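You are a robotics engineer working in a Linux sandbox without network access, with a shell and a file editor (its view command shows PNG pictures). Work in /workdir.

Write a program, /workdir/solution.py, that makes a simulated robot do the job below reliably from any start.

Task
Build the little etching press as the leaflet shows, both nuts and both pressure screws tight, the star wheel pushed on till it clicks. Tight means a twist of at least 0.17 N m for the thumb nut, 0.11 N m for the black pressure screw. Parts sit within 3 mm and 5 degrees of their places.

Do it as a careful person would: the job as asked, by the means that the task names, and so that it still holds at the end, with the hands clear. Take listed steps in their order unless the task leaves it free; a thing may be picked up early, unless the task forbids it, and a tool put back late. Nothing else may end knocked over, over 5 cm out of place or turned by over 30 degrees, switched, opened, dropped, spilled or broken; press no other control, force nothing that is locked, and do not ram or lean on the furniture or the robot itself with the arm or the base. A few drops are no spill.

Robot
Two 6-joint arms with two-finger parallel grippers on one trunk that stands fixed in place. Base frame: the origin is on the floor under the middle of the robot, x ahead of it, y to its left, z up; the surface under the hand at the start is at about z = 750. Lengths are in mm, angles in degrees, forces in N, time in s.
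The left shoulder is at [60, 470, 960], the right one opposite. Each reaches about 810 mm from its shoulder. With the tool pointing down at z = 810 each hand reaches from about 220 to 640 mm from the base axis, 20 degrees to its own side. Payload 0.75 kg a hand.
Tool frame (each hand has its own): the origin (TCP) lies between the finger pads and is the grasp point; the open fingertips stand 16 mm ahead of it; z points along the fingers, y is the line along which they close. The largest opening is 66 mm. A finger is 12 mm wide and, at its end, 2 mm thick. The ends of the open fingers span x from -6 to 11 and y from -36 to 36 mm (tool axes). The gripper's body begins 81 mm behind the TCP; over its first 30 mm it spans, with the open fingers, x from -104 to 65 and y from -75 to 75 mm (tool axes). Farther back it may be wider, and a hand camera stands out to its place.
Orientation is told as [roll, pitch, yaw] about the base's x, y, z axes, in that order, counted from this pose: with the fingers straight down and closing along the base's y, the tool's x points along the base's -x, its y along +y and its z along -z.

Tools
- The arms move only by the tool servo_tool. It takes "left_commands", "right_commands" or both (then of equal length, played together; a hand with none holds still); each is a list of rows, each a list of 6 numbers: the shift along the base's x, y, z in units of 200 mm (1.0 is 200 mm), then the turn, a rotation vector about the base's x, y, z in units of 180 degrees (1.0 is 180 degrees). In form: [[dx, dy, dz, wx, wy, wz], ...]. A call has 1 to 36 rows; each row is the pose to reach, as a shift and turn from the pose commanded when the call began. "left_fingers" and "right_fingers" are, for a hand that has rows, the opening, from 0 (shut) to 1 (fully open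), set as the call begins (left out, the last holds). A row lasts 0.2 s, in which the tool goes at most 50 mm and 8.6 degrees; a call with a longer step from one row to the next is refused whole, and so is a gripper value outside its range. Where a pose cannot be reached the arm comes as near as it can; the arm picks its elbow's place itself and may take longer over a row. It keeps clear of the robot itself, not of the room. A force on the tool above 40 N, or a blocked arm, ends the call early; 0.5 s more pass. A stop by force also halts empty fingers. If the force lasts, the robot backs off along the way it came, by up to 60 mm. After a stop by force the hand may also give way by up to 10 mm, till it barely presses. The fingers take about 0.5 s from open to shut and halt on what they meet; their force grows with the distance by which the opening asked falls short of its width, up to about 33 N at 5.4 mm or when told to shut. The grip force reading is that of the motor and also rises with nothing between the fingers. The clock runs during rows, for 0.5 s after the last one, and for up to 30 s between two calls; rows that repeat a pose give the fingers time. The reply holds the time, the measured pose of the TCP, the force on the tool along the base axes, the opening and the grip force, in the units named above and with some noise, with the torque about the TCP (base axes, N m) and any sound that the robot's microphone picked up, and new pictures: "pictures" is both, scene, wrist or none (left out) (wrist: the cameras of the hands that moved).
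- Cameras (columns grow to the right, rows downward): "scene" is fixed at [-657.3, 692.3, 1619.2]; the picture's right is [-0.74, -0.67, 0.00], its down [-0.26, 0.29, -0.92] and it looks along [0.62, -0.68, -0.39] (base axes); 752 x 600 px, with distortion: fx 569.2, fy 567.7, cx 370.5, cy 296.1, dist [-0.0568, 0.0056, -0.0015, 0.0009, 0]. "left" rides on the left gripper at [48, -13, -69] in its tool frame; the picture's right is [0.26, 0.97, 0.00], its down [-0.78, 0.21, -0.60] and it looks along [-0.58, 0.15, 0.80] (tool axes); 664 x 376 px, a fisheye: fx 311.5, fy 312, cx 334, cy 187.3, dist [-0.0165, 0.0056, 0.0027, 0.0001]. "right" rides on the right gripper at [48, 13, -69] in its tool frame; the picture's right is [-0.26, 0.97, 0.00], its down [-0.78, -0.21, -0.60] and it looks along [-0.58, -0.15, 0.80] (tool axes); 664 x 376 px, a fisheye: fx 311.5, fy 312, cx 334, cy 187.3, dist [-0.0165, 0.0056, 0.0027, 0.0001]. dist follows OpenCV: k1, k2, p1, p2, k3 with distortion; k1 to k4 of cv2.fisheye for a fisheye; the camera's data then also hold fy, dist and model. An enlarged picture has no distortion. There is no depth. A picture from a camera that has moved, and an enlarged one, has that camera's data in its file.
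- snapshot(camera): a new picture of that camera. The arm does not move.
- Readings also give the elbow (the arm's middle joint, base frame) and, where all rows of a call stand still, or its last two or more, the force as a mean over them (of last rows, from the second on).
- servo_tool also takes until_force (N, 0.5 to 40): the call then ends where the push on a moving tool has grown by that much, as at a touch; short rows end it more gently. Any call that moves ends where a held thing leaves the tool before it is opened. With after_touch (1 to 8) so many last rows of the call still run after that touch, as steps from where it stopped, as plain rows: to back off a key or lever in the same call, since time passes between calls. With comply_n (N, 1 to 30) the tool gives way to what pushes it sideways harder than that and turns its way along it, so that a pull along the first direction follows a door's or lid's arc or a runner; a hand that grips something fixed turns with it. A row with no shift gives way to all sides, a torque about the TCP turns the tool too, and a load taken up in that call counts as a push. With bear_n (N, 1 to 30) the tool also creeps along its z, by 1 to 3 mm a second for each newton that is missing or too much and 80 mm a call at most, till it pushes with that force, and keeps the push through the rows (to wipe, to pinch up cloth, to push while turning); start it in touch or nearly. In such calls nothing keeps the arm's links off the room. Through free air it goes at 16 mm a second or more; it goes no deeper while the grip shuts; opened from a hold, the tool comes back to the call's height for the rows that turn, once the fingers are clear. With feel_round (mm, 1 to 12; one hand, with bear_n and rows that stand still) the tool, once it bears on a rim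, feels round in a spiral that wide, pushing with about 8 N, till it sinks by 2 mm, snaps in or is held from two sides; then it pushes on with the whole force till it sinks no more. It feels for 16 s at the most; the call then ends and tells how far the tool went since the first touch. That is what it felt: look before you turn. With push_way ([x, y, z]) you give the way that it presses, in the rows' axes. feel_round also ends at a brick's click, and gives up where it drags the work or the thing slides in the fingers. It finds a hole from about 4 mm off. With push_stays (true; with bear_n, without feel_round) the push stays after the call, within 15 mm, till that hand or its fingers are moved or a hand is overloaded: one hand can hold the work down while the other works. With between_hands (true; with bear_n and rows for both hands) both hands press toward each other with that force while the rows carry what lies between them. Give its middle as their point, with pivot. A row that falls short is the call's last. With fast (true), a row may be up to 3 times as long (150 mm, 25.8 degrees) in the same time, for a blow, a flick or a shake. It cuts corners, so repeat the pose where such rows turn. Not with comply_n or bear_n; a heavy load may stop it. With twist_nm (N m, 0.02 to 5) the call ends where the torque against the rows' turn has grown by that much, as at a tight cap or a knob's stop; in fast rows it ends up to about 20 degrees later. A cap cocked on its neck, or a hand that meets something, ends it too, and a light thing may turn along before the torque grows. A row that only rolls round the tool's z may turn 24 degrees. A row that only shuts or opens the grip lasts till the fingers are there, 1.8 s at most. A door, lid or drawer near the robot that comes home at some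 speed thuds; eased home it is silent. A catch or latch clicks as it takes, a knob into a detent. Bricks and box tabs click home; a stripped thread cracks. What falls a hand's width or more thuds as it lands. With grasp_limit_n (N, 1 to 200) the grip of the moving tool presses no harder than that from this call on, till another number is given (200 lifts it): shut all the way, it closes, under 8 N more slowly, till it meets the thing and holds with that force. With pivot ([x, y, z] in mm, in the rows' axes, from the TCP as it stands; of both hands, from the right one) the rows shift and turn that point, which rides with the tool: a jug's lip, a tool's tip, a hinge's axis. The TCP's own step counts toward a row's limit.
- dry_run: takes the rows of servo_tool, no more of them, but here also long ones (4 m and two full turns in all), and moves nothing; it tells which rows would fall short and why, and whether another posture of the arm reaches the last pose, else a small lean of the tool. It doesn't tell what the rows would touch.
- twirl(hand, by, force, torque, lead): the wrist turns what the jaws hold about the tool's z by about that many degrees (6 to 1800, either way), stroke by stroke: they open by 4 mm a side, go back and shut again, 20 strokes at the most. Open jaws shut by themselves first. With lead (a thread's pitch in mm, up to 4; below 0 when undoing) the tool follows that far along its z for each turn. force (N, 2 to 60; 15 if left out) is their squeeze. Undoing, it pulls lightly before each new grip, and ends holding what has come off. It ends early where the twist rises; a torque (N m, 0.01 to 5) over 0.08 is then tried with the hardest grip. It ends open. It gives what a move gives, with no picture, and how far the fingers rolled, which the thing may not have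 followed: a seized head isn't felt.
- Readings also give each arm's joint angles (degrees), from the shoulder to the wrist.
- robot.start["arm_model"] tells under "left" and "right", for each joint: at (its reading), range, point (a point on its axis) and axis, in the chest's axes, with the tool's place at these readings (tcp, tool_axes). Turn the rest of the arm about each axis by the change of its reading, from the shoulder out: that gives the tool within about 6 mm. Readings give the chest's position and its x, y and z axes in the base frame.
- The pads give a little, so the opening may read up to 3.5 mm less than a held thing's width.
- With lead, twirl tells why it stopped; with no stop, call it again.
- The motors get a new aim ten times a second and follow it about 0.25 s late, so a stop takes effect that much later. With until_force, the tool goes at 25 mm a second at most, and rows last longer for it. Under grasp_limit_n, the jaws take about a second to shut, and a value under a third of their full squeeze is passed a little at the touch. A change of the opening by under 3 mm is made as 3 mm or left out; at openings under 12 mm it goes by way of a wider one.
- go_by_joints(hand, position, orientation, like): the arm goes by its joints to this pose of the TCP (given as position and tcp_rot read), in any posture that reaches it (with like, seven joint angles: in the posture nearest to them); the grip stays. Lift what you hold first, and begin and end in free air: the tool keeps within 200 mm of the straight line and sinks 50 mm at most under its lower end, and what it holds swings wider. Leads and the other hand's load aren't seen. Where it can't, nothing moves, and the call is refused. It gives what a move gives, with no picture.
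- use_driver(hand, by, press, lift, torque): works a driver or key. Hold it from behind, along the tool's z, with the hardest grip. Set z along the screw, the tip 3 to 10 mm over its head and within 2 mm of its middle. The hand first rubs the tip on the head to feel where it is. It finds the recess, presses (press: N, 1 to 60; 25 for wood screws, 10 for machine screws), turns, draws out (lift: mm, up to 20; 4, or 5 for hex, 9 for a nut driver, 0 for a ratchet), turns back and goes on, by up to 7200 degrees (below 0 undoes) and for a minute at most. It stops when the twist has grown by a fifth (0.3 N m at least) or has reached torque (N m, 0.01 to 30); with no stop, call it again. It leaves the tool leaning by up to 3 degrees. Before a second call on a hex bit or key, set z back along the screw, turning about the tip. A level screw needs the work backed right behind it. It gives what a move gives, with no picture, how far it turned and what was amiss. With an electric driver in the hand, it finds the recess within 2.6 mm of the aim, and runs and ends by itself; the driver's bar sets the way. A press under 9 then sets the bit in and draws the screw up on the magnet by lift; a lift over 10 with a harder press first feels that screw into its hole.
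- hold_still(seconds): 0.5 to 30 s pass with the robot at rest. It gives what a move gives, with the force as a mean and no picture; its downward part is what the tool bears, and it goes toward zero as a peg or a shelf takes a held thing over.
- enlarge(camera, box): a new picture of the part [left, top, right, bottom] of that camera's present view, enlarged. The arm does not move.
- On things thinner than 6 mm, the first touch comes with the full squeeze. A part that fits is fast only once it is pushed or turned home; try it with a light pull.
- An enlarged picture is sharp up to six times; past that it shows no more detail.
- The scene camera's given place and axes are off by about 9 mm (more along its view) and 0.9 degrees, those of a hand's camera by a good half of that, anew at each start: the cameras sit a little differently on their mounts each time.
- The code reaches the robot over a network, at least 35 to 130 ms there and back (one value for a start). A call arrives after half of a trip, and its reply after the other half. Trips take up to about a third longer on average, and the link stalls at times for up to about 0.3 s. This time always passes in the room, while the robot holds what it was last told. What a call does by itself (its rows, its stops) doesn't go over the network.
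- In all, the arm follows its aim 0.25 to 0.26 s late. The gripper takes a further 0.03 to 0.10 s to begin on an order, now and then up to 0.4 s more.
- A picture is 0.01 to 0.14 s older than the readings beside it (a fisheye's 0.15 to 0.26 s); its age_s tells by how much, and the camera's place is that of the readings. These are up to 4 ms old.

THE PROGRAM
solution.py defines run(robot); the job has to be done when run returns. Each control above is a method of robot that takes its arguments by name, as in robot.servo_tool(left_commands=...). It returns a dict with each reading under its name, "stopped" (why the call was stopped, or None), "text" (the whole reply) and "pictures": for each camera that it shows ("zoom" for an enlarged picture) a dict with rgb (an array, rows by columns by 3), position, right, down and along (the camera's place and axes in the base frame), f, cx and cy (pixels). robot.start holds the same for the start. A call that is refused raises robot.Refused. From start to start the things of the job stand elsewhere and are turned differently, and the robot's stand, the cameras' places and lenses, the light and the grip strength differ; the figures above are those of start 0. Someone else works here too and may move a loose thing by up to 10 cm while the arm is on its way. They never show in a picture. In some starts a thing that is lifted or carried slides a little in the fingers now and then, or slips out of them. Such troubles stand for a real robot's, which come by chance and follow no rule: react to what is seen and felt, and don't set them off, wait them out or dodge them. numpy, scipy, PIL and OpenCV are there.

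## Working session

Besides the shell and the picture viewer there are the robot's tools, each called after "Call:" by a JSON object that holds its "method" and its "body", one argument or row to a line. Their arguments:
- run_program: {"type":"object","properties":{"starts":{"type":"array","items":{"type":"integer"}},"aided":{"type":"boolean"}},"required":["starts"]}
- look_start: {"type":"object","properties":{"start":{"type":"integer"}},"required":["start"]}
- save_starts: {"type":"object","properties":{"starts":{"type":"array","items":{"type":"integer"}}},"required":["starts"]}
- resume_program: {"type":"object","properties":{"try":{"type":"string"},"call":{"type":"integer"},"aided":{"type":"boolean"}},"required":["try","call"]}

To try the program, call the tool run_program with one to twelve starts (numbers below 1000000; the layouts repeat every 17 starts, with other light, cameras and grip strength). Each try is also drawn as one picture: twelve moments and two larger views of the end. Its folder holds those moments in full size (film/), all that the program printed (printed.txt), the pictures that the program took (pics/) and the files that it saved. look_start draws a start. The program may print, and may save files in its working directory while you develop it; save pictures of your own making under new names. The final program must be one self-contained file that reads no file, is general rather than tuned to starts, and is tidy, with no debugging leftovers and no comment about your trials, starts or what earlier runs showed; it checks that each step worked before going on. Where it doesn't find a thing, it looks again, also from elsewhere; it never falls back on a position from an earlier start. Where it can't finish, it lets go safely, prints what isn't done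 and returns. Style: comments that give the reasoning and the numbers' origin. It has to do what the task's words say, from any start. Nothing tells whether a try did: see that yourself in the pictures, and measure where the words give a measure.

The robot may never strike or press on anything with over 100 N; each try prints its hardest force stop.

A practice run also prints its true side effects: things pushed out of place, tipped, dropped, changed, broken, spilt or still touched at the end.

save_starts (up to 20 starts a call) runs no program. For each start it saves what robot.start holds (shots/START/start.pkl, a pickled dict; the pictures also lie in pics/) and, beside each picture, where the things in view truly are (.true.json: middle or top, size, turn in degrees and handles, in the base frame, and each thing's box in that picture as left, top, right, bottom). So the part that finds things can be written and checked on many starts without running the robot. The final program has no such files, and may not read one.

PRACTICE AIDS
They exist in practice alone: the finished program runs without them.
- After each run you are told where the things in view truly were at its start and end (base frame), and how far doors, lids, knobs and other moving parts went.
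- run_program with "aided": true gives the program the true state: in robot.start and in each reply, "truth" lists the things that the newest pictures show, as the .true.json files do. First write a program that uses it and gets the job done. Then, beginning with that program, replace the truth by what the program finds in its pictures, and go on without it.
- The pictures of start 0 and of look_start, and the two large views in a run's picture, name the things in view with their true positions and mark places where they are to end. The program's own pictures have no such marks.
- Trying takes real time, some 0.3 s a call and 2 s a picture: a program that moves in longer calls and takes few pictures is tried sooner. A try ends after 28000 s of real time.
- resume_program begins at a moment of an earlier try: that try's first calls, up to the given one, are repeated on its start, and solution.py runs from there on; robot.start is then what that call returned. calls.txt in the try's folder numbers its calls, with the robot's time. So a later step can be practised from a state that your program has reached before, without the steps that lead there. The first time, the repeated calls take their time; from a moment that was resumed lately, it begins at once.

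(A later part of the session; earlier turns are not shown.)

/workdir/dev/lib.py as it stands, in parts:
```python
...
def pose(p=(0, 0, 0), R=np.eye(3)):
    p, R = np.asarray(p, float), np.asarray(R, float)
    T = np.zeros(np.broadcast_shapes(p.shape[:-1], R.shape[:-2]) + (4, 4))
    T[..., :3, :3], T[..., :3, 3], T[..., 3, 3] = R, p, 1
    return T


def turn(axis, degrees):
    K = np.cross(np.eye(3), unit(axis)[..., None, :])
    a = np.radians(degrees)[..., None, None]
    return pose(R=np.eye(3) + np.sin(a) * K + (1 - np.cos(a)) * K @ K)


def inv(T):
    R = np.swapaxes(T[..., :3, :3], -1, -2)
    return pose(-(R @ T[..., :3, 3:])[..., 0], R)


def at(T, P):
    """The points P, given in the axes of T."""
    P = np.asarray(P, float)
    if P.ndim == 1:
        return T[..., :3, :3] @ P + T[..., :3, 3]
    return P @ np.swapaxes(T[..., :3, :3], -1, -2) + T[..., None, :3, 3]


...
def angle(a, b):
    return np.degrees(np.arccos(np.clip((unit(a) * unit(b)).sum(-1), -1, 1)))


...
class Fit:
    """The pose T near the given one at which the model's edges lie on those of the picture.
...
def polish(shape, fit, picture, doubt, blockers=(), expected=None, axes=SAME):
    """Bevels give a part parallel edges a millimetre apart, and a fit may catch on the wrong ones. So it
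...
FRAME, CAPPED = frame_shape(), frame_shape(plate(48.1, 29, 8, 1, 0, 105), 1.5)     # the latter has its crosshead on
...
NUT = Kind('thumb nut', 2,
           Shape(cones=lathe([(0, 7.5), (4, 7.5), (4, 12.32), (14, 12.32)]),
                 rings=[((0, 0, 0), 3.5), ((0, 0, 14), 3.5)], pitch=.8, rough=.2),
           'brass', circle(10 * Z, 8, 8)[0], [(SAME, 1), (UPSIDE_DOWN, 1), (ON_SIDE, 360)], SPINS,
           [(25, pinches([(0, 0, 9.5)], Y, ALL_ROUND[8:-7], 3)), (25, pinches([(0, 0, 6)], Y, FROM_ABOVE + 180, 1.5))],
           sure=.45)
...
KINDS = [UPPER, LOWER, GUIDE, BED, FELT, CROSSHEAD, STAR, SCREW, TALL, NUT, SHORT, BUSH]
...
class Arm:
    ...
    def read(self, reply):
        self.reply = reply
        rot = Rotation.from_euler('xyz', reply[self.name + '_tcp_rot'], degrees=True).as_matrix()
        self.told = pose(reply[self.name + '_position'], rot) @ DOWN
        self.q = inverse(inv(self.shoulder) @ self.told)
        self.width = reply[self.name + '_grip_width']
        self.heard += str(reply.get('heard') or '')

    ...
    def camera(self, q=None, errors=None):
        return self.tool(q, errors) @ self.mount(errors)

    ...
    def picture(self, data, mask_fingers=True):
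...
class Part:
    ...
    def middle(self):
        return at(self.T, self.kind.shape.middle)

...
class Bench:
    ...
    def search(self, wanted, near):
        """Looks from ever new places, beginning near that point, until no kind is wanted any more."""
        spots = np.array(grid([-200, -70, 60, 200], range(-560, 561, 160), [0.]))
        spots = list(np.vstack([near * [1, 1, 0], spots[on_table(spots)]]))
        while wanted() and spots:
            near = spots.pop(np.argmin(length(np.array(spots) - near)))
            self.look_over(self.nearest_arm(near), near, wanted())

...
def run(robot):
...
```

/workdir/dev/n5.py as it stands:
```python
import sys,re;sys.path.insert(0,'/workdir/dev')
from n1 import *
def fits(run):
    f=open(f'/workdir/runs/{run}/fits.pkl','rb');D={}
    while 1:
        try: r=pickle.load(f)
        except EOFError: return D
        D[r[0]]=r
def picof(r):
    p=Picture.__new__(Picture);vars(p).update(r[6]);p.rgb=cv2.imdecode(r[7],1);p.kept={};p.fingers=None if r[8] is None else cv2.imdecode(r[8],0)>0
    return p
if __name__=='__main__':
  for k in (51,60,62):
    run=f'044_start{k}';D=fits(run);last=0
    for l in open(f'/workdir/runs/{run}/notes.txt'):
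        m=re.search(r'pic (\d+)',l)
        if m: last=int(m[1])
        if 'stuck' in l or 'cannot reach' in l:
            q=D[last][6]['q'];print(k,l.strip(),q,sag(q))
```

```bash
cd /workdir; cat src/30_models.py
```

```text
# ---------------------------------------------------------------------------------------------
# The press and the hand. All sizes were measured by fitting these models to close-up pictures.
# The world's axes are those of the press frame: the origin lies in the middle of its
# underside, x runs along the rollers away from the nameplate, y along the bed, z up.
# ---------------------------------------------------------------------------------------------
CHEEK, NOTCH, STUD = 39, 72, 21     # x of the cheeks' middles; y of the guides' notches, of the studs


def plate(a, b, h, top, bottom, z=0):
    """The pieces of a plate of half sizes a and b and height h, with bevels at its top and bottom."""
    rings = [[(x * (a - c), y * (b - c), z + up) for x, y in ((-1, -1), (1, -1), (1, 1), (-1, 1))]
             for c, up in ((bottom, 0), (0, bottom), (0, h - top), (top, h))]
    return [loft(p, q) for p, q in zip(rings, rings[1:]) if p != q]


def frame_shape(more=(), pitch=2.5):
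    half_cheek = [[(10.4, 8), (29, 8), (29, 105), (12.4, 105), (10.4, 103)],        # post
                  [(29, 8), (67.7, 8), (67.7, 38.3), (66, 40), (29, 40)],           # rail
                  [(67.7, 8), (76.3, 8), (76.3, 31), (67.7, 31)],                   # under the notch
                  [(76.3, 8), (92, 8), (86, 40), (78, 40), (76.3, 38.3)]]           # end
    prisms, studs = [box(-55, 55, -95, 95, 0, 8), *more], []
    for x in (-CHEEK, CHEEK):
        prisms += [box(x - 6, x + 6, -10.4, 10.4, 8, 12)]
        prisms += [prism(np.array(o) * [side, 1], 0, x - 6, x + 6) for o in half_cheek for side in (-1, 1)]
        studs += lathe([(105, 3), (125, 3), (126, 2)], pose((x, -STUD * np.sign(x), 0)))
    label = [(-45.1, 32, 17.3), (-45.1, 64, 17.3), (-45.1, 64, 29.4), (-45.1, 32, 29.4)]
    return Shape(prisms, studs, lines=list(zip(label, np.roll(label, 1, 0))), pitch=pitch)


FRAME, CAPPED = frame_shape(), frame_shape(plate(48.1, 29, 8, 1, 0, 105), 1.5)     # the latter has its crosshead on

BOARD = (-220, 112, -410, 412)      # the kit is laid out on this board: x from, x to, y from, y to
BOARD_TOP, TABLE_TOP = -5., -15.    # the frame has 5 mm feet, and the board is 10 mm thick
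LEAFLET = Shape([prism([(143, -15), (400, -15), (400, 330), (225, 330)], 1, -215, 215)], pitch=200)
REACH = 680     # the hands stay this near to the frame's middle: a wall stands 725 mm to its side


def walls(y):
    return Shape([box(-600, 500, *sorted((side * y, side * 900)), 0, 2000) for side in (-1, 1)], pitch=900)


# The robot's own platform in the base frame, with the 15 mm by which its controller keeps off it.
PLATFORM = Shape([box(-200, 180, -700, 700, 700, 845)], pitch=900)


def ground(P):
    """The level under these points: the board, or the table round it."""
    x, y = P[..., 0], P[..., 1]
    return np.where((x > BOARD[0]) & (x < BOARD[1]) & (y > BOARD[2]) & (y < BOARD[3]), BOARD_TOP, TABLE_TOP)


def near_edge(P, within):
    """Whether the board's edge passes that near to the point."""
    return np.ptp(ground(P + within * np.array(grid([-1, 1], [-1, 1], [0])))) > 0


# A finger's cross sections (z, x from, x to, y from, y to), y counted from half the opening.
FINGER = [(16, -2.5, 8, 0, 1.5), (-20, -15.5, 15, 3.5, 17.6), (-42, -27, 26, 5.5, 27), (-68, -22, 22, 7, 27)]
FINGERTIP = np.array([2.5, 0, 16])


def finger_pieces(opening):
    pieces = []
    for side in (1, -1):
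        rings = [[(x, side * (opening / 2 + y), z) for x, y in ((x0, y0), (x1, y0), (x1, y1), (x0, y1))]
                 for z, x0, x1, y0, y1 in FINGER]
        pieces += [loft(a, b) for a, b in zip(rings, rings[1:])]
    return pieces


def skin(pieces, pitch):
    """Points over the sides of lofted pieces."""
    points = []
    for V, _ in pieces:
        n = len(V) // 2
        for ring in np.linspace(V[:n], V[n:], int(length(V[n:] - V[:n]).max() / pitch) + 2):
            points += [between(a, b, pitch)[1:] for a, b in zip(ring, np.roll(ring, 1, 0))]
    return np.vstack(points)


TIP_SKIN, ROOT_SKIN = skin(finger_pieces(0)[:1], 4.5), skin(finger_pieces(0)[1:3], 10)


RAIL, HOUSING, WRIST = (-22, 22, -75, 75, -95, -67), (-104, -24, -23, 23, -130, -81), (-35, 35, -35, 35, -230, -95)
HAND = Shape(finger_pieces(30) + [box(*b) for b in (RAIL, HOUSING, WRIST, (25, 70, -35, 35, -105, -50))], pitch=100)


def hand_skin(*cameras):
    """Points over the rest of the hand: the fingers' rail, the housing beside it, the camera's cube
    round each of its possible places, and the wrist."""
    boxes = [RAIL, HOUSING, np.c_[np.min(cameras, 0) - (15, 15, 20), np.max(cameras, 0) + (15, 15, 10)].ravel()]
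    fronts = [grid(np.arange(x0 + 11, x1, 13), np.arange(y0 + 11, y1, 13), [z1]) for x0, x1, y0, y1, _, z1 in boxes]
    return np.vstack([skin([box(*b) for b in boxes], 13), *fronts, skin([box(*WRIST)], 24)])


def both_fingers(points, opening):
    points = points + opening / 2 * Y
    return np.vstack([points, points * [1, -1, 1]])


def pinches(points, closing, leans, depth):
    """Tool poses in a part's axes. The fingers close along that axis and their tips pass the point by
    depth; at lean 0 they point along -z. The camera may be on either side."""
    grips = []
    for point in points:
        for lean in leans:
            for y in (closing, -closing):
                R = turn(closing, lean) @ pose(R=np.c_[np.cross(y, -Z), y, -Z])
                grips.append(pose(point) @ R @ pose(depth * Z - FINGERTIP))
    return np.array(grips)


class Kind:
    """A kind of part.

    rests: for each way it can lie, the turn from its own axes and the yaw after which that repeats;
    alike: turns that leave it as it is; holds: (width, tool poses) for each way to take it, surest first;
    colour, tinted: points within the solid that show in that colour; squeeze: the grip's limit in N;
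    stand: the height and shape of what the kit holds it on; sure: the least score of a true fit;
    weight: in N, from its volume in steel, where that matters to the soft joints."""

    def __init__(self, name, count, shape, colour, tinted, rests, alike, holds=(), squeeze=200, stand=(0, None),
                 sure=.5, weight=0.):
        self.name, self.count, self.shape = name, count, shape
        self.squeeze, self.sure, self.weight = squeeze, sure, weight
        self.colour, self.tinted, (self.raised, self.stand) = colour, np.array(tinted, float), stand
        self.alike, self.round = np.array(alike), len(alike) > 4
        self.rests = [(pose(-at(R, shape.middle) * [1, 1, 0] - at(R, shape.corners)[:, 2].min() * Z) @ R, period)
                      for R, period in rests]
        if holds:
            self.grips = np.vstack([grips for _, grips in holds])
            self.widths, self.risks = np.vstack([[(w, 1.5 * k)] * len(grips) for k, (w, grips) in enumerate(holds)]).T
            free = [not shape.holds(P, 8).any() for P in at(self.grips, hand_skin((48, 0, -69)))]
            self.grips, self.widths, self.risks = self.grips[free], self.widths[free], self.risks[free]

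    def lying(self, pitch, steady=False):
        """Its poses on a level at the origin, at yaws this far apart; steady ones rest squarely."""
        return np.vstack([turn(Z, np.arange(0, period, pitch)) @ T for T, period in self.rests
                          if not steady or abs(T[2, :3]).max() > .999])


def block_shape(flat, peak):
    """A bearing block: a core with a V seat, 20 x 12.8, between two flanges that straddle a cheek.
    Its flat end and the peaks of its V are at these heights."""
    up = np.sign(peak - flat)
    end, floor = peak - 1.7 * up, peak - 5.7 * up
    flange = [(6.4, flat + up), (7.4, flat), (9.4, flat), (9.4, end - up), (8.4, end), (7.4, end), (6.4, end - up)]
    half = [(4.3, flat), (10, flat), (10, peak), (4.3, floor)]
    return Shape([prism(np.array(flange) * [side, 1], 1, -14, 14) for side in (-1, 1)]
                 + [prism(np.array(half) * [side, 1], 0, -6.35, 6.35) for side in (-1, 1)]
                 + [box(-6.35, 6.35, -4.3, 4.3, *sorted((flat, floor)))], pitch=.8)


def roller_shape(half, shaft=None):
    """A roller along z from the profile of its half; the long shaft points to -z."""
    other = [(-z, r) for z, r in half[::-1]]
    if shaft:
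        other[:2] = [(z - shaft + half[-1][0], r) for z, r in other[:2]]
    return Shape(cones=lathe(other + half), pitch=1.5)


def cradle(r):
    return 7, Shape([box(r / 2, r + 7, -r - 2, r + 2, z - 4, z + 4) for z in (-20, 20)], pitch=20)


def plinth(a, b):
    return 9, Shape([box(4 - a, a - 4, 4 - b, b - 4, -9, 0)], pitch=20)


def star_shape():
    cones, balls = lathe([(0, 10.5), (34.6, 10.5), (36, 9.1)]), []
    for R in turn(Z, np.arange(0, 360, 90)):
        cones += lathe([(10.5, 2.5), (37, 2.5)], pose(9 * Z) @ R @ turn(Y, 90))
        balls.append((at(R, (43.3, 0, 9)), 6.4))
    return Shape(cones=cones, balls=balls, pitch=1.2)


SPINS, HALF_TURN = turn(Z, np.arange(0, 360, 15)), [SAME, turn(Z, 180)]
ON_SIDE, ON_END, UPSIDE_DOWN = turn(Y, 90), turn(X, 90), turn(X, 180)
ALL_ROUND, FROM_ABOVE, ACROSS = np.arange(-180, 180, 7.5), np.arange(-67.5, 68, 7.5), np.arange(45, 136, 7.5)
ON_FLANGE = np.arange(-56, -39, 2)      # a block taken by one flange lets the hand lean toward a far slot
ROLLER = [(26.5, 15), (28, 13.5), (28, 5), (34, 5), (34, 10), (44, 10), (44, 5), (45.2, 5), (46, 4.2)]
AXIS = grid([0], [0], [-24, -12, 0, 12, 24])
BLOCK_RESTS = [(SAME, 180), (UPSIDE_DOWN, 180), (ON_SIDE, 360), (ON_END, 360)]
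BOTH_WAYS = np.vstack([SPINS, UPSIDE_DOWN @ SPINS])

SHORT = Kind('short bearing block', 2, block_shape(0, 11.7), 'brass', grid([-8, 0, 8], [-8, 0, 8], [4]), BLOCK_RESTS, HALF_TURN,
             [(18.8, pinches([(0, 0, 6)], X, ALL_ROUND, 2)), (28, pinches([(0, 0, 6)], Y, ALL_ROUND[::2], 4)),
              (28, pinches([(-8.3, 0, 5.2)], Y, ON_FLANGE, 0))])
TALL = Kind('tall bearing block', 2, block_shape(25.7, 0), 'red', grid([-7, 7], [-8, 8], [8, 15, 22]), BLOCK_RESTS, HALF_TURN,
            [(18.8, pinches([(0, 0, 18)], X, ALL_ROUND, 2)), (28, pinches([(0, 0, 15)], Y, ALL_ROUND[::2], 6)),
             (28, pinches([(-8.3, 0, 17)], Y, ON_FLANGE, 0))])
LOWER = Kind('lower roller', 1, roller_shape(ROLLER), 'pale', AXIS, [(ON_SIDE, 180)], BOTH_WAYS,
             [(30, pinches([(0, 0, 0)], Y, ACROSS, 6))], stand=cradle(15), weight=3.6)
UPPER = Kind('long-shafted roller', 1, roller_shape(ROLLER, 67), 'pale', AXIS, [(ON_SIDE, 360)], SPINS,
             [(30, pinches([(0, 0, 0)], Y, ACROSS, 6))], stand=cradle(15), weight=3.8)
GUIDE = Kind('guide roller', 2, roller_shape([(30.1, 8), (31.6, 6.5), (31.6, 4), (44.5, 4), (45, 3.5)]),
             'pale', AXIS, [(ON_SIDE, 180)], BOTH_WAYS, [(16, pinches([(0, 0, 0)], Y, ACROSS, 4))], stand=cradle(8),
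             weight=.7)
BED = Kind('bed', 1, Shape(plate(29, 100, 8, .5, .5), pitch=2), 'pale', grid([-20, 20], [-80, -40, 0, 40, 80], [7]),
           [(SAME, 180)], HALF_TURN, [(58, pinches([(0, 0, 4.5)], X, FROM_ABOVE, 1.5))], stand=plinth(29, 100),
           sure=.65, weight=3.)
FELT = Kind('felt', 1, Shape(plate(27, 55.2, 5, .5, .5), pitch=2), 'pale', grid([-20, 20], [-45, -20, 0, 20, 45], [4]),
            [(SAME, 180)], HALF_TURN, [(54, pinches([(0, 43, 2.5)], X, FROM_ABOVE, 1.5))], squeeze=14,
            stand=plinth(27, 55), sure=.65)
CROSSHEAD = Kind('crosshead', 1,
                 Shape(plate(48.1, 29, 8, 1, 0),
                       rings=[((s * CHEEK, y, 8), r) for s in (-1, 1) for y, r in ((-s * STUD, 3.5), (0, 4.25))]),
                 'green', grid([-25, 0, 25], [-20, 0, 20], [7]), [(SAME, 180)], HALF_TURN,
                 [(58, pinches([(0, 0, 4.5)], Y, FROM_ABOVE, 1.5)), (58, pinches(grid([-20, 20], [0], [4.5]), Y, FROM_ABOVE, 1))],
                 stand=plinth(48, 29), weight=1.2)
NUT = Kind('thumb nut', 2,
           Shape(cones=lathe([(0, 7.5), (4, 7.5), (4, 12.32), (14, 12.32)]),
                 rings=[((0, 0, 0), 3.5), ((0, 0, 14), 3.5)], pitch=.8, rough=.2),
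           'brass', circle(10 * Z, 8, 8)[0], [(SAME, 1), (UPSIDE_DOWN, 1), (ON_SIDE, 360)], SPINS,
           [(25, pinches([(0, 0, 9.5)], Y, ALL_ROUND[8:-7], 3)), (25, pinches([(0, 0, 6)], Y, FROM_ABOVE + 180, 1.5))],
           sure=.45)
SCREW = Kind('pressure screw', 2,
             Shape(cones=lathe([(0, 2.5), (1.4, 3.9), (10.9, 3.9), (10.9, 6), (13.9, 6), (13.9, 4), (35.9, 4),
                                (35.9, 13.75), (47, 13.75), (49, 11.8)]), pitch=.8, rough=.2),
             'black', [*circle(42 * Z, 8, 4)[0], *grid([0], [0], [6, 12, 20, 28])],
             [(ON_SIDE, 360), (UPSIDE_DOWN, 1), (turn(Y, 74), 360)], SPINS,
             [(27.5, pinches([(0, 0, 42.5)], Y, ALL_ROUND, 3))], sure=.52)
STAR = Kind('star wheel', 1, star_shape(), 'red', circle(9 * Z, 43.3, 4)[0], [(SAME, 90)], SPINS,
            [(21, pinches([(0, 0, 26)], Y, FROM_ABOVE, 5))])
NUT.rim, SCREW.rim = 10.5, 43       # the height at which the fingers turn them
BUSH = Kind('wooden bush', 2, Shape(cones=lathe([(0, 13), (16, 13)]), rings=[((0, 0, 16), 4.5)], pitch=.8),
            'wood', circle(14 * Z, 9, 8)[0], [(SAME, 1)], SPINS)
KINDS = [UPPER, LOWER, GUIDE, BED, FELT, CROSSHEAD, STAR, SCREW, TALL, NUT, SHORT, BUSH]
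```

```bash
cd /workdir/dev; cat > n9.py <<'E'
from n5 import *
import time,glob,os
SH={k.name:k.shape for k in KINDS};SH.update(FRAME=FRAME,CAPPED=CAPPED)
np.set_printoptions(precision=1)
def untilt(shape, fit, picture, blockers):
    doubt, eye = [4, 4, 4, 8, 8, 8], at(inv(fit.T), picture.camera[:3, 3])
    face = shape.middle * (1 + np.sign(eye[2] - shape.middle[2]))
    fits = [Fit(shape, fit.T @ pose(pivot) @ turn(at(turn(Z, heading), X), tilt) @ pose(-pivot), picture, doubt, 2.3, blockers)
            for pivot in (shape.middle, face) for heading in range(0, 360, 45) for tilt in (15, 30, 45)]
    fits.sort(key=lambda f: -f.score)
    best = max((polish(shape, f, picture, doubt, blockers, f.T) for f in fits[:2]), key=lambda f: f.score)
    return best
def go(run,only=None):
    D=fits(run);L=open(f'/workdir/runs/{run}/notes.txt').read().split('\n');stroke=False
    for i,l in enumerate(L):
        if 'STROKE' in l: stroke=True
        if 'SAVED' in l or 'take' in l: stroke=False
        m=re.search(r'(locate|inspect) thumb nut .*TRUE \[(.*?)\] yaw \S+ tilt (\d+)',l)
        if not m or stroke: continue
        t=np.array(m[2].split(),float);t=t+.5*np.sign(t)
        r=D[int(re.search(r'pic (\d+)',L[i+1])[1])];p=picof(r);bl=[(SH[s],T) for s,T in r[5]];s=NUT.shape
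        T0=r[4];f0=Fit(s,T0,p,[.2]*6,1,bl);t0=time.time()
        if f0.score>.74: continue
        eye=at(inv(T0),p.camera[:3,3])
        f=untilt(s,f0,p,bl)
        g=lambda f:'%.2f %3d %s tilt %2d'%(f.score,f.count,at(f.T,s.middle)-t,angle(f.T[:3,2],Z))
        print(run[-2:],r[0],m[1][:3],'true',m[3],'|',g(f0),'|',g(f),'view',int(angle(eye-7*Z,Z)),'%.1f'%(time.time()-t0))
for d in sorted(glob.glob('/workdir/runs/047_start*')): go(os.path.basename(d))
E
python n9.py
```

```text
68 143 loc true 0 | 0.71 152 [-0.5  0.6 -0.9] tilt  5 | 0.74 146 [-0.6  0.5 -1.2] tilt  7 view 7 0.7
71 136 loc true 0 | 0.73 190 [0.3 0.8 1. ] tilt  1 | 0.74 190 [0.3 0.8 1. ] tilt  1 view 16 0.8
71 159 loc true 0 | 0.70 191 [0.7 0.5 0.2] tilt  2 | 0.71 190 [0.6 0.8 0.6] tilt  1 view 16 0.8
75 119 loc true 24 | 0.54 152 [-0.3 -1.5 -3.2] tilt  2 | 0.80 192 [0.2 1.3 0.5] tilt 24 view 5 0.7
75 120 loc true 24 | 0.46 127 [-0.7 -1.6 -3.5] tilt  2 | 0.77 191 [-0.   1.3  0.6] tilt 24 view 4 0.8
75 121 loc true 24 | 0.46 152 [-0.  -2.4 -3.3] tilt  3 | 0.82 193 [-0.   1.3  0.7] tilt 24 view 5 0.5
75 122 loc true 24 | 0.45 123 [ 0.2 -2.4 -3.5] tilt  3 | 0.82 192 [0.1 1.2 0.6] tilt 24 view 3 0.5
75 123 ins true 24 | 0.59 111 [-0.6 -0.1 -6.7] tilt  8 | 0.82 135 [-0.1  1.4 -1.1] tilt 24 view 8 0.5
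75 124 ins true 18 | 0.59 116 [ 1.3  0.7 -5.5] tilt  1 | 0.83 135 [-0.7  1.  -0.1] tilt 18 view 8 0.6
75 126 ins true 15 | 0.65 114 [ 1.7  1.4 -5.4] tilt  0 | 0.83 128 [-0.5  1.3  0. ] tilt 15 view 8 0.6
75 128 loc true 90 | 0.26 165 [15.7 -3.6  0.8] tilt  1 | 0.44 207 [10.3 -0.1 -4.8] tilt 49 view 12 1.0
75 129 loc true 90 | 0.23 196 [16.4  0.8  3.3] tilt  4 | 0.30 224 [12.4  1.1  4.9] tilt 39 view 32 1.1
75 130 loc true 90 | 0.25 195 [16.3 -7.7  4.1] tilt  3 | 0.36 196 [ 18.1 -11.3   6.5] tilt 37 view 46 1.2
76 111 loc true 0 | 0.74 161 [0.9 0.2 0.2] tilt  0 | 0.76 146 [ 2.2 -1.1 -0.9] tilt 15 view 10 0.8
79 119 loc true 0 | 0.64 216 [0.3 1.4 1.2] tilt  0 | 0.68 228 [0.2 3.6 1.1] tilt 31 view 61 0.9
79 120 loc true 0 | 0.59 222 [0.3 1.7 1.3] tilt  0 | 0.69 227 [0.3 2.2 2.1] tilt 23 view 68 0.9
79 121 loc true 0 | 0.70 216 [0.3 1.3 1.3] tilt  0 | 0.70 216 [0.2 1.3 1.3] tilt  0 view 61 0.9
79 122 loc true 0 | 0.64 221 [0.2 1.4 1.4] tilt  0 | 0.64 221 [0.2 1.4 1.5] tilt  0 view 67 0.9
79 157 ins true 1 | 0.74 132 [ 0.3 -0.5  0.4] tilt  0 | 0.74 132 [ 0.3 -0.5  0.4] tilt  0 view 28 1.0
80 118 loc true 0 | 0.74 191 [ 0.4  0.  -0.5] tilt  0 | 0.75 191 [ 0.4  0.  -0.5] tilt  0 view 19 0.8
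80 119 loc true 0 | 0.73 160 [ 0.3 -0.  -0.3] tilt  0 | 0.74 160 [ 0.3 -0.  -0.3] tilt  0 view 14 0.8
81 124 loc true 24 | 0.43 165 [1.1 0.4 2. ] tilt  7 | 0.85 196 [1.3 0.2 2. ] tilt 24 view 11 0.6
81 125 loc true 24 | 0.46 169 [1.2 0.1 0.4] tilt  8 | 0.86 195 [1.3 0.4 2.2] tilt 24 view 14 0.6
81 126 loc true 24 | 0.61 159 [ 0.5 -1.6 -2.3] tilt  5 | 0.78 191 [ 1.3 -0.2  1.7] tilt 24 view 6 0.9
84 136 loc true 0 | 0.71 194 [0.1 0.3 0.1] tilt  1 | 0.73 192 [-0.1  0.5  0. ] tilt  1 view 19 0.9
84 192 loc true 23 | 0.60 151 [-1.4  0.8  4.7] tilt  7 | 0.83 195 [-0.8  0.6  1.3] tilt 23 view 5 0.6
84 193 loc true 23 | 0.58 146 [-1.2  0.7  3.5] tilt  6 | 0.84 193 [-0.6  0.7  1. ] tilt 23 view 6 0.6
84 194 ins true 23 | 0.62 110 [-1.2 -1.1  2.2] tilt 13 | 0.83 133 [-0.7  0.4  0.3] tilt 23 view 8 0.5
84 195 ins true 34 | 0.64 108 [2.2 0.2 1.2] tilt  1 | 0.78 131 [ 0.4  0.1 -0.3] tilt 34 view 8 0.8
84 196 ins true 35 | 0.63 109 [ 1.8 -0.   1.9] tilt  1 | 0.81 133 [-0.  -0.2  0.3] tilt 34 view 8 0.6
84 197 loc true 0 | 0.17 136 [ 6.3  6.3 -1.3] tilt  0 | 0.42 193 [-1.1 -0.9 -2. ] tilt 33 view 5 1.0
```

```bash
cd /workdir; cat src/40_arm.py src/50_site.py; cat src/05_dev.py; grep -n "def keep" -A22 dev/devaid.py
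```

```text
# ---------------------------------------------------------------------------------------------
# One arm. Joint angles q: shoulder azimuth, upper arm from the upright, elbow bend, forearm roll,
# wrist bend, tool roll. Link lengths and ranges follow from robot.start["arm_model"].
# ---------------------------------------------------------------------------------------------
UPPER_ARM, FOREARM, TOOL = 305.94, 300., 199.7
OPEN = 66.
DOWN = turn(Y, 180)                 # the tool at roll, pitch and yaw 0
# Some degrees inside the joints' ranges, and off the straight wrist and the stretched elbow, where the
# readings go astray.
LOWEST = np.array([-120, -45, 17, -160, 12, -168])
HIGHEST = np.array([120, 79, 152, 160, 120, 168])
# Friction holds each joint this far short of its aim, and it gives way this far per N m (measured
# by pressing on the board).
PLAY = np.array([.29, .6, .36, .1, .1, .2])
GIVE = np.array([.7, .23, .24, 1.05, .55, 0])
# How far the arm may differ from what the motors tell: its foot (6), each joint's zero (6) and the
# camera's mount (6). The foot's values also take up the first, rough sight of the frame.
ARM_DOUBT = np.array([40, 40, 20, 1, 1, 8, .01, 1.2, 1.2, 5, 4, 4, 5, 5, 12, .6, .6, .6])


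def links(q):
    """The poses of the six links, counted from the shoulder."""
    T, poses = SAME, []
    for j, (axis, reach) in enumerate(((Z, 0), (Y, 0), (Y, UPPER_ARM), (Z, FOREARM), (Y, 0), (Z, 0))):
        T = T @ pose(reach * Z) @ turn(axis, q[..., j])
        poses.append(T)
    return poses


def forward(q):
    return links(q)[-1] @ pose(TOOL * Z)


def inverse(T):
    """Joint angles with the elbow up; where T is too far, the elbow comes out straight."""
    wrist = T[..., :3, 3] - TOOL * T[..., :3, 2]
    far = length(wrist)
    bend = np.arccos(np.clip((far ** 2 - UPPER_ARM ** 2 - FOREARM ** 2) / (2 * UPPER_ARM * FOREARM), -1, 1))
    lean = np.arccos(wrist[..., 2] / far) - np.arctan2(FOREARM * np.sin(bend), UPPER_ARM + FOREARM * np.cos(bend))
    q = np.degrees([np.arctan2(wrist[..., 1], wrist[..., 0]), lean, bend])
    M = turn(Y, -q[1] - q[2]) @ turn(Z, -q[0]) @ T
    rest = [np.arctan2(M[..., 1, 2], M[..., 0, 2]), np.arccos(np.clip(M[..., 2, 2], -1, 1)),
            np.arctan2(M[..., 2, 1], -M[..., 2, 0])]
    return np.stack([*q, *np.degrees(rest)], -1)


def give(q, loads):
    """Degrees by which each joint gives way to loads: (link, mm along its z, force in the shoulder's axes)."""
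    L, torque = links(q), np.zeros(np.shape(q))
    for j, axis in enumerate((2, 1, 1, 2, 1, 2)):
        for link, out, force in loads:
            if link >= j:
                lever = at(L[link], out * Z) - L[j][..., :3, 3]
                torque[..., j] += (np.cross(lever / 1000, force) * L[j][..., :3, axis]).sum(-1)
    return GIVE * torque


def sag(q):
    """How far the links' weights (N, fitted to the arm's droop) draw each joint."""
    return give(q, [(1, .7 * UPPER_ARM, -5.8 * Z), (2, .35 * FOREARM, -2.9 * Z), (3, -.15 * FOREARM, -2.9 * Z),
                    (5, 92, -4.9 * Z)])


def reachable(q, slack=0):
    return ((q > LOWEST - slack) & (q < HIGHEST + slack)).all(-1)


def paced(postures, pace):
    """Rows along a chain of postures, at pace mm or 8 degrees a row, easing in and out."""
    dense = np.vstack([postures[0], *(between(a, b, 1.5)[1:] for a, b in zip(postures, postures[1:]))])
    d = as_step(inv(forward(dense[:-1])) @ forward(dense[1:]))
    time = np.r_[0, np.cumsum(np.maximum(length(d[:, :3]) / pace, length(d[:, 3:]) / 8) + 1e-9)]
    n = int(time[-1] + 2.2)
    speeds = np.minimum(1, np.minimum(np.arange(n) + 1, np.arange(n, 0, -1) - .5) / 2)
    ticks = np.cumsum(speeds) / speeds.sum() * time[-1]
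    return np.stack([np.interp(ticks, time, column) for column in dense.T], 1)


class Trouble(Exception):
    """A step did not go as planned."""


class Hopeless(Exception):
    """No further try would help."""


class Arm:
    """Turns true tool poses into commands and readings into true poses.

    The motors' readings are off by several degrees, but in a steady way: a fixed error of the arm's
    foot, of each joint's zero and of the camera's mount. These are solved from sights of the frame."""

    def __init__(self, robot, name):
        self.robot, self.name, self.heard = robot, name, ''
        start = robot.start
        self.shoulder = pose(np.add(start['arm_model'][name]['point'][1], np.round(start['chest position'])))
        self.read(start)
        self.lens = Picture(start['pictures'][name])
        self.told_mount = inv(self.told) @ self.lens.told
        self.skin = hand_skin(self.told_mount[:3, 3])
        self.told_foot = pose((-500, 0, -760)) @ self.shoulder      # a guess until the frame is found
        self.sights = []
        self.errors, self.doubt = np.zeros(18), np.diag(ARM_DOUBT ** 2)
        self.aim, self.anchored = self.told, False      # the commanded pose, and whether it is sure
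        self.bias, self.side = np.zeros(6), np.zeros(6)
        self.opening, self.held, self.load, self.cast = OPEN, None, 0., np.ones(3)

    def read(self, reply):
        self.reply = reply
        rot = Rotation.from_euler('xyz', reply[self.name + '_tcp_rot'], degrees=True).as_matrix()
        self.told = pose(reply[self.name + '_position'], rot) @ DOWN
        self.q = inverse(inv(self.shoulder) @ self.told)
        self.width = reply[self.name + '_grip_width']
        self.heard += str(reply.get('heard') or '')

    def call(self, control, **arguments):
        try:
            self.read(getattr(self.robot, control)(**arguments))
        except self.robot.Refused as refusal:
            raise Trouble(f'the {self.name} arm refused: {refusal}')

    # ----- true poses
    def tool(self, q=None, errors=None):
        e = self.errors if errors is None else errors
        return self.told_foot @ step(e[..., :6]) @ forward((self.q if q is None else q) + e[..., 6:12])

    def mount(self, errors=None):
        return self.told_mount @ step((self.errors if errors is None else errors)[..., 12:])

    def camera(self, q=None, errors=None):
        return self.tool(q, errors) @ self.mount(errors)

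    def joints(self, T):
        q = inverse(inv(self.told_foot @ step(self.errors[:6])) @ T)
        return np.where(q[..., 2:3] > 1, q - self.errors[6:12], 0)      # 0 is never reachable

    def camera_slopes(self, q):
        """How the frame's pose in the camera's axes changes with each error, for a stack of postures."""
        nudged = self.camera(q[:, None], self.errors + .01 * np.eye(18))
        return np.swapaxes(as_step(nudged @ inv(self.camera(q))[:, None]), 1, 2) / .01

    def calibrate(self, picture, fit):
        """Takes one more sight of the frame into the estimate of the arm's errors."""
        floor = np.diag(np.square([.1, .1, .1, .03, .03, .03]))        # the readings' rounding
        self.sights.append((picture.q, inv(fit.T) @ picture.camera, np.linalg.inv(np.linalg.inv(fit.weight) + floor)))
        q, cameras, weights = map(np.array, zip(*self.sights))
        prior = np.diag(ARM_DOUBT ** -2.)
        for round_ in range(8):
            miss, J = as_step(cameras @ inv(self.camera(q))), self.camera_slopes(q)
            odd = np.einsum('ni,nij,nj->n', miss, weights, miss) * (round_ > 2)
            W = weights / (1 + odd / 30)[:, None, None]                # a false sight counts little
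            self.doubt = np.linalg.inv(prior + np.einsum('nia,nij,njb->ab', J, W, J))
            self.errors = self.errors + self.doubt @ (np.einsum('nia,nij,nj->a', J, W, miss) - prior @ self.errors)

    # ----- pictures
    def picture(self, data, mask_fingers=True):
        picture = Picture(data)
        picture.q = inverse(inv(self.shoulder) @ picture.told @ inv(self.told_mount))
        picture.camera, picture.cast = self.camera(picture.q), self.cast
        if mask_fingers:
            mask = np.zeros(picture.rgb.shape[:2], np.uint8)
            for piece in finger_pieces(self.width):
                P = at(inv(self.mount()), skin([piece], 8))
                uv = picture.project(P[P[:, 2] > 5])
                cv2.fillConvexPoly(mask, cv2.convexHull(np.clip(uv, -9000, 9000).astype(np.int32)), 1)
            rim = 2 * int(picture.f[0] / 110) + 1       # about 0.7 mm more at the fingertips
            picture.fingers = cv2.dilate(mask, np.ones((rim, rim))) > 0
        return picture

    def snapshot(self):
        return self.picture(self.robot.snapshot(camera=self.name)['pictures'][self.name])

    def zoom(self, middle, radius, mask_fingers=True):
        """An enlarged picture of the ball round that point."""
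        P = at(inv(self.camera()), middle)
        half = np.clip(self.lens.f[0] * radius / length(P), 32, self.lens.size[1] / 2 - 1)
        uv = np.clip(self.lens.project(P), half, self.lens.size - half)
        reply = self.robot.enlarge(camera=self.name, box=[int(v) for v in (*(uv - half), *(uv + half))])
        return self.picture(reply['pictures']['zoom'], mask_fingers)

    def look(self, shape, T):
        """The sharpest picture that holds all of the shape."""
        middle = at(T, shape.middle)
        if shape.radius + 8 > .5 * length(middle - self.camera()[:3, 3]):
            return self.snapshot()
        return self.zoom(middle, shape.radius + 14)

    # ----- moving
    def yielding(self, q, push):
        """Degrees by which the joints give way when the finger pads push with that force."""
        return give(q, [(5, TOOL + 10, push @ (self.told_foot @ step(self.errors[:6]))[:3, :3])])

    def holding_up(self, q):
        """The joints' aims that hold them at q, against their own weight and the load."""
        return q - sag(q) + self.yielding(q, self.load * Z)

    def anchor(self):
        """Rows count from the commanded pose, which no reply tells; this makes it known. Free air only."""
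        T = self.shoulder @ forward(self.holding_up(self.q))
        rot = Rotation.from_matrix((T @ DOWN)[:3, :3]).as_euler('xyz', degrees=True)
        try:
            self.call('go_by_joints', hand=self.name, position=T[:3, 3].tolist(), orientation=rot.tolist())
        except Trouble:
            return
        self.aim, self.anchored = T, True
        self.bias, self.side = np.zeros(6), np.zeros(6)

    def forget_aim(self):
        """At a stop the commanded pose becomes the measured one, and the arm then sags under it."""
        self.aim, self.anchored = self.shoulder @ forward(self.holding_up(self.q)), False
        self.bias, self.side = np.zeros(6), np.zeros(6)

    def adrift(self):
        """Whether the commanded pose is in doubt. The controller may also shift it without a word, as
        after a grip under load; the joints then rest farther from their aims than their play explains."""
        apart = abs(inverse(inv(self.shoulder) @ self.aim) - self.holding_up(self.q))
        return not self.anchored or (apart > PLAY + .8).any()

    def aims(self, path, push=None):
        """The commands that take the joints along the path: each leads its joint by the play. For a push
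        (a force at the finger pads) it leads further by what the joint gives way under it: an aim
        simply set beyond the work would press mostly sideways, as the arm is far stiffer along its reach."""
        here, side, sides = self.q, self.side, []
        for q in path:
            moves = abs(q - here) > .04
            here, side = np.where(moves, q, here), np.where(moves, np.sign(q - here), side)
            sides.append(side)
        lead = PLAY * np.array(sides)
        if push is not None:
            lead += self.yielding(path, push)
        return self.shoulder @ forward(self.holding_up(path) + self.bias + lead), side

    def rows(self, aims):
        turns = as_step(aims @ inv(self.aim))[:, 3:]
        for before, w in zip(turns, turns[1:]):     # past half a turn, count on instead of jumping back
            w -= 360 * unit(w) * (length(w - before) > 180)
        return np.c_[(aims[:, :3, 3] - self.aim[:3, 3]) / 200, turns / 180].round(6).tolist()

    def send(self, aims, **options):
        self.call('servo_tool', **{self.name + '_commands': self.rows(aims)}, **options)
        self.aim = aims[-1]
        if self.reply['stopped']:
            self.forget_aim()
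            raise Trouble(f"the {self.name} arm was stopped: {self.reply['stopped']}")

    def follow(self, path, rest=3, learn=.5, push=None, **options):
        """Goes along a path of joint angles, one row each, and rests for some rows: the soft joints
        take a second to come to a stand. In free air, the share `learn` of what they then miss is
        added to their aims from there on."""
        aims, self.side = self.aims(np.array([*path] + [path[-1]] * rest), push)
        rows = []
        for a, b in zip([self.aim, *aims], aims):       # taking up the play can make a row too long
            d = as_step(inv(a) @ b)
            n = int(max(length(d[:3]) / 49, length(d[3:]) / 8.5)) + 1
            rows += [a @ step(d * k / n) for k in range(1, n + 1)]
        while rows:
            n = np.argmax(np.r_[length(np.array(self.rows(np.array(rows[:36])))[:, 3:]) > .9, True])
            self.send(np.array(rows[:n]), **options)
            rows = rows[n:]
        self.bias = self.bias + learn * np.clip(path[-1] - self.q, -1.5, 1.5)

    def trace(self, tools, rest=3, learn=.5, **options):
        """Goes through these tool poses, one row each."""
        path = self.joints(tools)
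        if not reachable(path, 4).all() or abs(np.diff([self.q, *path], axis=0)).max() > 45:
            raise Trouble(f'the {self.name} arm cannot reach that far')
        self.follow(path, rest, learn, **options)

    def glide(self, T, pace=6., rest=3, learn=.5, **options):
        """A slow move in a straight line, at pace mm a row."""
        here = self.tool()
        d = as_step(inv(here) @ T)
        n = int(max(length(d[:3]) / pace, length(d[3:]) / 4)) + 1
        self.trace(here @ step(np.outer(np.arange(1, n + 1) / n, d)), rest, learn, **options)

    def set_fingers(self, opening, **options):
        self.opening = opening
        self.send(self.aim[None], **{self.name + '_fingers': float(np.clip(opening / OPEN, 0, 1))}, **options)


# ---------------------------------------------------------------------------------------------
# What stands where, and paths that keep clear of it.
# ---------------------------------------------------------------------------------------------
class Site:
    """A map of the greatest height at each millimetre: all obstacles count as solid down to the table."""
    CORNER, SIZE = np.array([-500, -850]), np.array([900, 1700])

    def __init__(self, solids):
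        self.heights = np.full(self.SIZE, TABLE_TOP, np.float32)
        x0, x1, y0, y1 = BOARD - np.repeat(self.CORNER, 2)
        self.heights[x0:x1, y0:y1] = BOARD_TOP
        self.widened = {}
        for shape, T in solids:
            for body, planes in zip(shape.bodies, np.split(shape.planes, shape.first[1:])):
                self.add(at(T, body), planes @ inv(T))

    def add(self, corners, planes):
        lo = np.clip(np.floor(corners[:, :2].min(0) - self.CORNER), 0, self.SIZE - 1).astype(int)
        hi = np.clip(np.ceil(corners[:, :2].max(0) - self.CORNER) + 1, 1, self.SIZE).astype(int)
        x, y = np.ogrid[lo[0]:hi[0], lo[1]:hi[1]]
        top, bottom = corners[:, 2].max(), corners[:, 2].min()
        for a, b, c, d in planes:
            room = .3 - (a * (x + self.CORNER[0]) + b * (y + self.CORNER[1]) + d)
            if c > -1e-3:
                top = np.minimum(top, room / max(c, 1e-3))
            else:
                bottom = np.maximum(bottom, room / c)
        patch = self.heights[lo[0]:hi[0], lo[1]:hi[1]]
        np.maximum(patch, np.where(top >= bottom, top, TABLE_TOP), out=patch)

    def over(self, P, margin):
        """How high the points are over the highest thing within margin mm of them."""
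        if margin not in self.widened:
            self.widened[margin] = cv2.dilate(self.heights, np.ones((2 * margin + 1,) * 2)).astype(np.float16)
        i = np.clip(P[..., 0] + (.5 - self.CORNER[0]), 0, self.SIZE[0] - 1).astype(np.int32)
        j = np.clip(P[..., 1] + (.5 - self.CORNER[1]), 0, self.SIZE[1] - 1).astype(np.int32)
        return P[..., 2] - self.widened[margin][i, j]

    def room(self, arm, tools, opening, carried=None, wide=False, least=0):
        """By how much each tool pose could sink before the hand comes too near to something: within a
        millimetre at the fingertips for careful moves; quick ones stray by up to a centimetre. Below
        `least` the answer is not worked out fully."""
        tips, roots = both_fingers(TIP_SKIN, opening), both_fingers(ROOT_SKIN, opening)
        groups = [(arm.skin, 6, 3), (tips, 1, 0), (roots, 4, 2)] + [(carried, 1, 0)] * (carried is not None)
        room = np.full(len(tools), np.inf)
        for some in (slice(0, None, 13), slice(None)):
            for points, margin, height in groups:
                left = np.flatnonzero(room > least)
                for i in np.array_split(left, len(left) // 300 + 1):
                    P = at(tools[i], points[some])
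                    over = self.over(P, margin + 10 * wide) - height - 12 * wide
                    if wide:        # also over the tallest loose part, wherever someone may have put it
                        over = np.minimum(over, P[..., 2] - 44)
                    room[i] = np.minimum(room[i], over.min(1))
        return room

    def leeway(self, arm, q, wide, least=0):
        """The room in each posture, for the hand with its present opening and load."""
        carried = arm.held and at(arm.held.grip, arm.held.kind.shape.P[::3])
        return self.room(arm, arm.tool(q), arm.opening, carried, wide, least)

    def clears(self, arm, q, wide):
        return self.leeway(arm, q, wide) > 0


def strain(q):
    """A cost that keeps postures away from the joints' ends, the stretched elbow and the straight wrist."""
    near = np.maximum(0, 1 - np.minimum(q - LOWEST, HIGHEST - q) / [10, 9, 10, 25, 18, 25])
    return np.where(reachable(q), (2 * near ** 2).sum(-1), np.inf)


def effort(a, b):
    """About the seconds that a move between two postures takes."""
    return (np.abs(a - b) / [25, 25, 35, 40, 40, 40]).max(-1)


def ways_up(arm, site, q):
    """Chains of postures from q to where the hand has room all round, each with its cost. They go
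    straight up and then tip the upper arm back, which lifts the hand even at full stretch."""
    line = np.vstack([q, arm.joints(pose(np.outer(np.arange(10, 131, 10), Z)) @ arm.tool(q))])
    smooth = 1 + np.cumprod(reachable(line[1:]) & (abs(np.diff(line, axis=0)).max(1) < 20)).sum()
    lifts, ways = np.array([0, 2, 4, 7, 10, 14, 19, 26]), []
    for n in {1, min(4, smooth), smooth}:
        bend = line[n - 1]
        tops = np.maximum(bend - np.outer(lifts, np.eye(6)[1]), np.minimum(LOWEST, bend))
        free = site.clears(arm, tops, True)
        if free.any():
            room = site.leeway(arm, between(bend, tops[free][0], .5), False, -np.inf)
            if room.min() >= min(0, room[0]):
                ways += [(n + lift, np.vstack([line[:n], top])) for lift, top in zip(lifts[free], tops[free])]
    return ways


def find_way(arm, site, goal):
    """Rows from here to the goal: slowly up, quickly across, slowly down."""
    downs = ways_up(arm, site, goal)
    pairs = [(i + j, up, down) for i, up in ways_up(arm, site, arm.q) for j, down in downs]
    pairs.sort(key=lambda pair: pair[0])
    for i in np.unique(np.geomspace(1, len(pairs), 70).round().astype(int)) if pairs else ():      # low ones first
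        _, up, down = pairs[i - 1]
        if site.clears(arm, between(up[-1], down[-1], 1.2), True).all():
            legs = (up, 24), (np.array([up[-1], down[-1]]), 42), (down[::-1], 20)
            return np.vstack([paced(chain, pace) for chain, pace in legs if np.ptp(chain, axis=0).any()] + [goal])
    return None


def travel(arm, site, goal, then=()):
    """A move through free air. False where there is no way, or where the robot itself is in it or in
    that of the postures that are to follow."""
    path = find_way(arm, site, goal)
    if path is None:
        note('no way', arm.q, goal)  # DEV
        return False
    trial = arm.rows(arm.aims(np.array([*path[::-1][::len(path) // 33 + 1][::-1], *then]))[0])
    text = arm.robot.dry_run(**{arm.name + '_commands': trial})['text']
    if 'every row' not in text:
        note('dry run refuses', arm.q, goal, len(trial), text)  # DEV
        return False
    arm.bias = arm.bias * .5
    if arm.adrift():
        note('adrift', arm.anchored, inverse(inv(arm.shoulder) @ arm.aim) - arm.holding_up(arm.q))  # DEV
        n = site.clears(arm, np.vstack([arm.q, path[:-1]]), True).argmax()      # the first row in free air
        if n:
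            arm.follow(path[:n], learn=0)
        arm.anchor()
        path = path[n:]
    arm.follow(path, rest=4)
    return True


def views(arm, site, target, distances, lowest=45, count=500):
    """Postures that show the target between the open fingers, from at least `lowest` degrees up."""
    random = np.random.default_rng(int(arm.reply['t'] * 10))
    spin, roll = random.uniform(-180, 180, (2, count))
    slant = np.degrees(np.arccos(random.uniform(np.sin(np.radians(lowest)), 1, count)))
    # The fingers take up the picture's lower half, so the target is put 8 degrees above its middle.
    cameras = pose(target) @ turn(Z, spin) @ turn(Y, 180 - slant) @ turn(Z, roll) \
        @ pose(-random.uniform(*distances, count)[:, None] * Z) @ turn(X, -8)
    q = arm.joints(cameras @ inv(arm.mount()))
    q = q[strain(q) < 1]
    return q[site.clears(arm, q, True)]


def travel_to_best(arm, site, postures, costs):
    costs = costs + effort(postures, arm.q) + strain(postures)
    return any(np.isfinite(costs[i]) and travel(arm, site, postures[i]) for i in np.argsort(costs)[:8])


def park(arm, site):
    """Draws the hand up and back, as far out to its own side as there is room."""
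    outward = np.array([25, 10, -5, -20, -35]).repeat(2)
    q = np.array([[np.sign(arm.shoulder[1, 3]) * a, -15, 110, 0, 80, arm.q[5] * (k % 2)] for k, a in enumerate(outward)])
    costs = np.where(site.clears(arm, q, True), -outward, np.inf)
    if effort(q[costs == costs.min()], arm.q).min() > .3:
        travel_to_best(arm, site, q, costs)
import pickle, time, os  # DEV
def note(*a):  # DEV
    import numpy  # DEV
    with numpy.printoptions(precision=2, suppress=True, linewidth=200), open('notes.txt', 'a') as f:  # DEV
        print('%.0f|' % time.process_time(), *[round(float(x), 2) if isinstance(x, (float, numpy.floating)) else x for x in a], file=f)  # DEV
def truth(arm, kind, T):  # DEV
    import sys; sys.path.insert(0, '/workdir/dev'); import devaid  # DEV
    return devaid.truth(arm, kind, T)  # DEV
def keep(*a):  # DEV
    import sys; sys.path.insert(0, '/workdir/dev'); import devaid  # DEV
    return devaid.keep(globals(), *a)  # DEV
24:def keep(G,p,shape,T,tag,blockers=(),T0=None):
25-    d={k:v for k,v in vars(p).items() if k not in('rgb','kept','fingers')}
26-    pickle.dump((N[0]+1,tag,shname(G,shape),T0,T,[(shname(G,s),t) for s,t in blockers],d,cv2.imencode('.jpg',p.rgb,[1,97])[1],None if p.fingers is None else cv2.imencode('.png',p.fingers.astype('uint8'))[1]),open('fits.pkl','ab'))
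27-    k=460/p.rgb.shape[0];I=cv2.resize(p.rgb,None,fx=k,fy=k,interpolation=cv2.INTER_AREA)
28-    for u in G['seen_edges'](shape,T,p,blockers)[1]: cv2.circle(I,tuple(np.round(((u+.5)*k-.5)*8).astype(int)),5,(0,255,255),-1,cv2.LINE_AA,3)
29-    N[0]+=1;cv2.imwrite('k%03d_%s.jpg'%(N[0],tag),I[:,:,::-1]);G['note']('     pic',N[0])
30-def save(b,name):
31-    G_KINDS=lambda: b.missing.__func__.__globals__['KINDS']
32-    r=b.arms[0].robot
33-    st=dict(n=r.n,frame=b.frame,arms=[{k:v for k,v in vars(a).items() if k not in('robot','reply','lens','held')} for a in b.arms],
34-        parts=[(p.kind.name,{k:v for k,v in vars(p).items() if k not in('kind','fit')},p.fit.score) for p in b.parts],
35-        fixtures=b.fixtures[2:] and [(next((k.name for k in G_KINDS() if k.stand is s),'PLATFORM'),T) for s,T in b.fixtures[2:]],start={k:v for k,v in r.start.items()},held=[b.parts.index(a.held) if a.held else None for a in b.arms])
36-    pickle.dump(st,open(name+'.pkl','wb'));return r.n
37-def load(G,robot,f):
38-    st=pickle.load(open(f,'rb'));r=Proxy(robot);now=r.start;r.start=st['start'];b=G['Bench'](r);r.n=st['n'];b.frame=st.get('frame',b.frame)
39-    class F: pass
40-    for n,v,s in st['parts']:
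41-        p=G['Part']([k for k in G['KINDS'] if k.name==n][0],None,F());p.fit.score=s;vars(p).update(v);b.parts.append(p)
42-    for a,v,h in zip(b.arms,st['arms'],st['held']):
43-        vars(a).update(v);a.reply=now;a.held=None if h is None else b.parts[h]
44-    b.fixtures+=[(next((k.stand for k in G['KINDS'] if k.name==s[0]),G['PLATFORM']),s[1]) for s in st.get('stands',[])+st.get('fixtures',[]) if isinstance(s,tuple)]
45-    return b
46-def memory():
```

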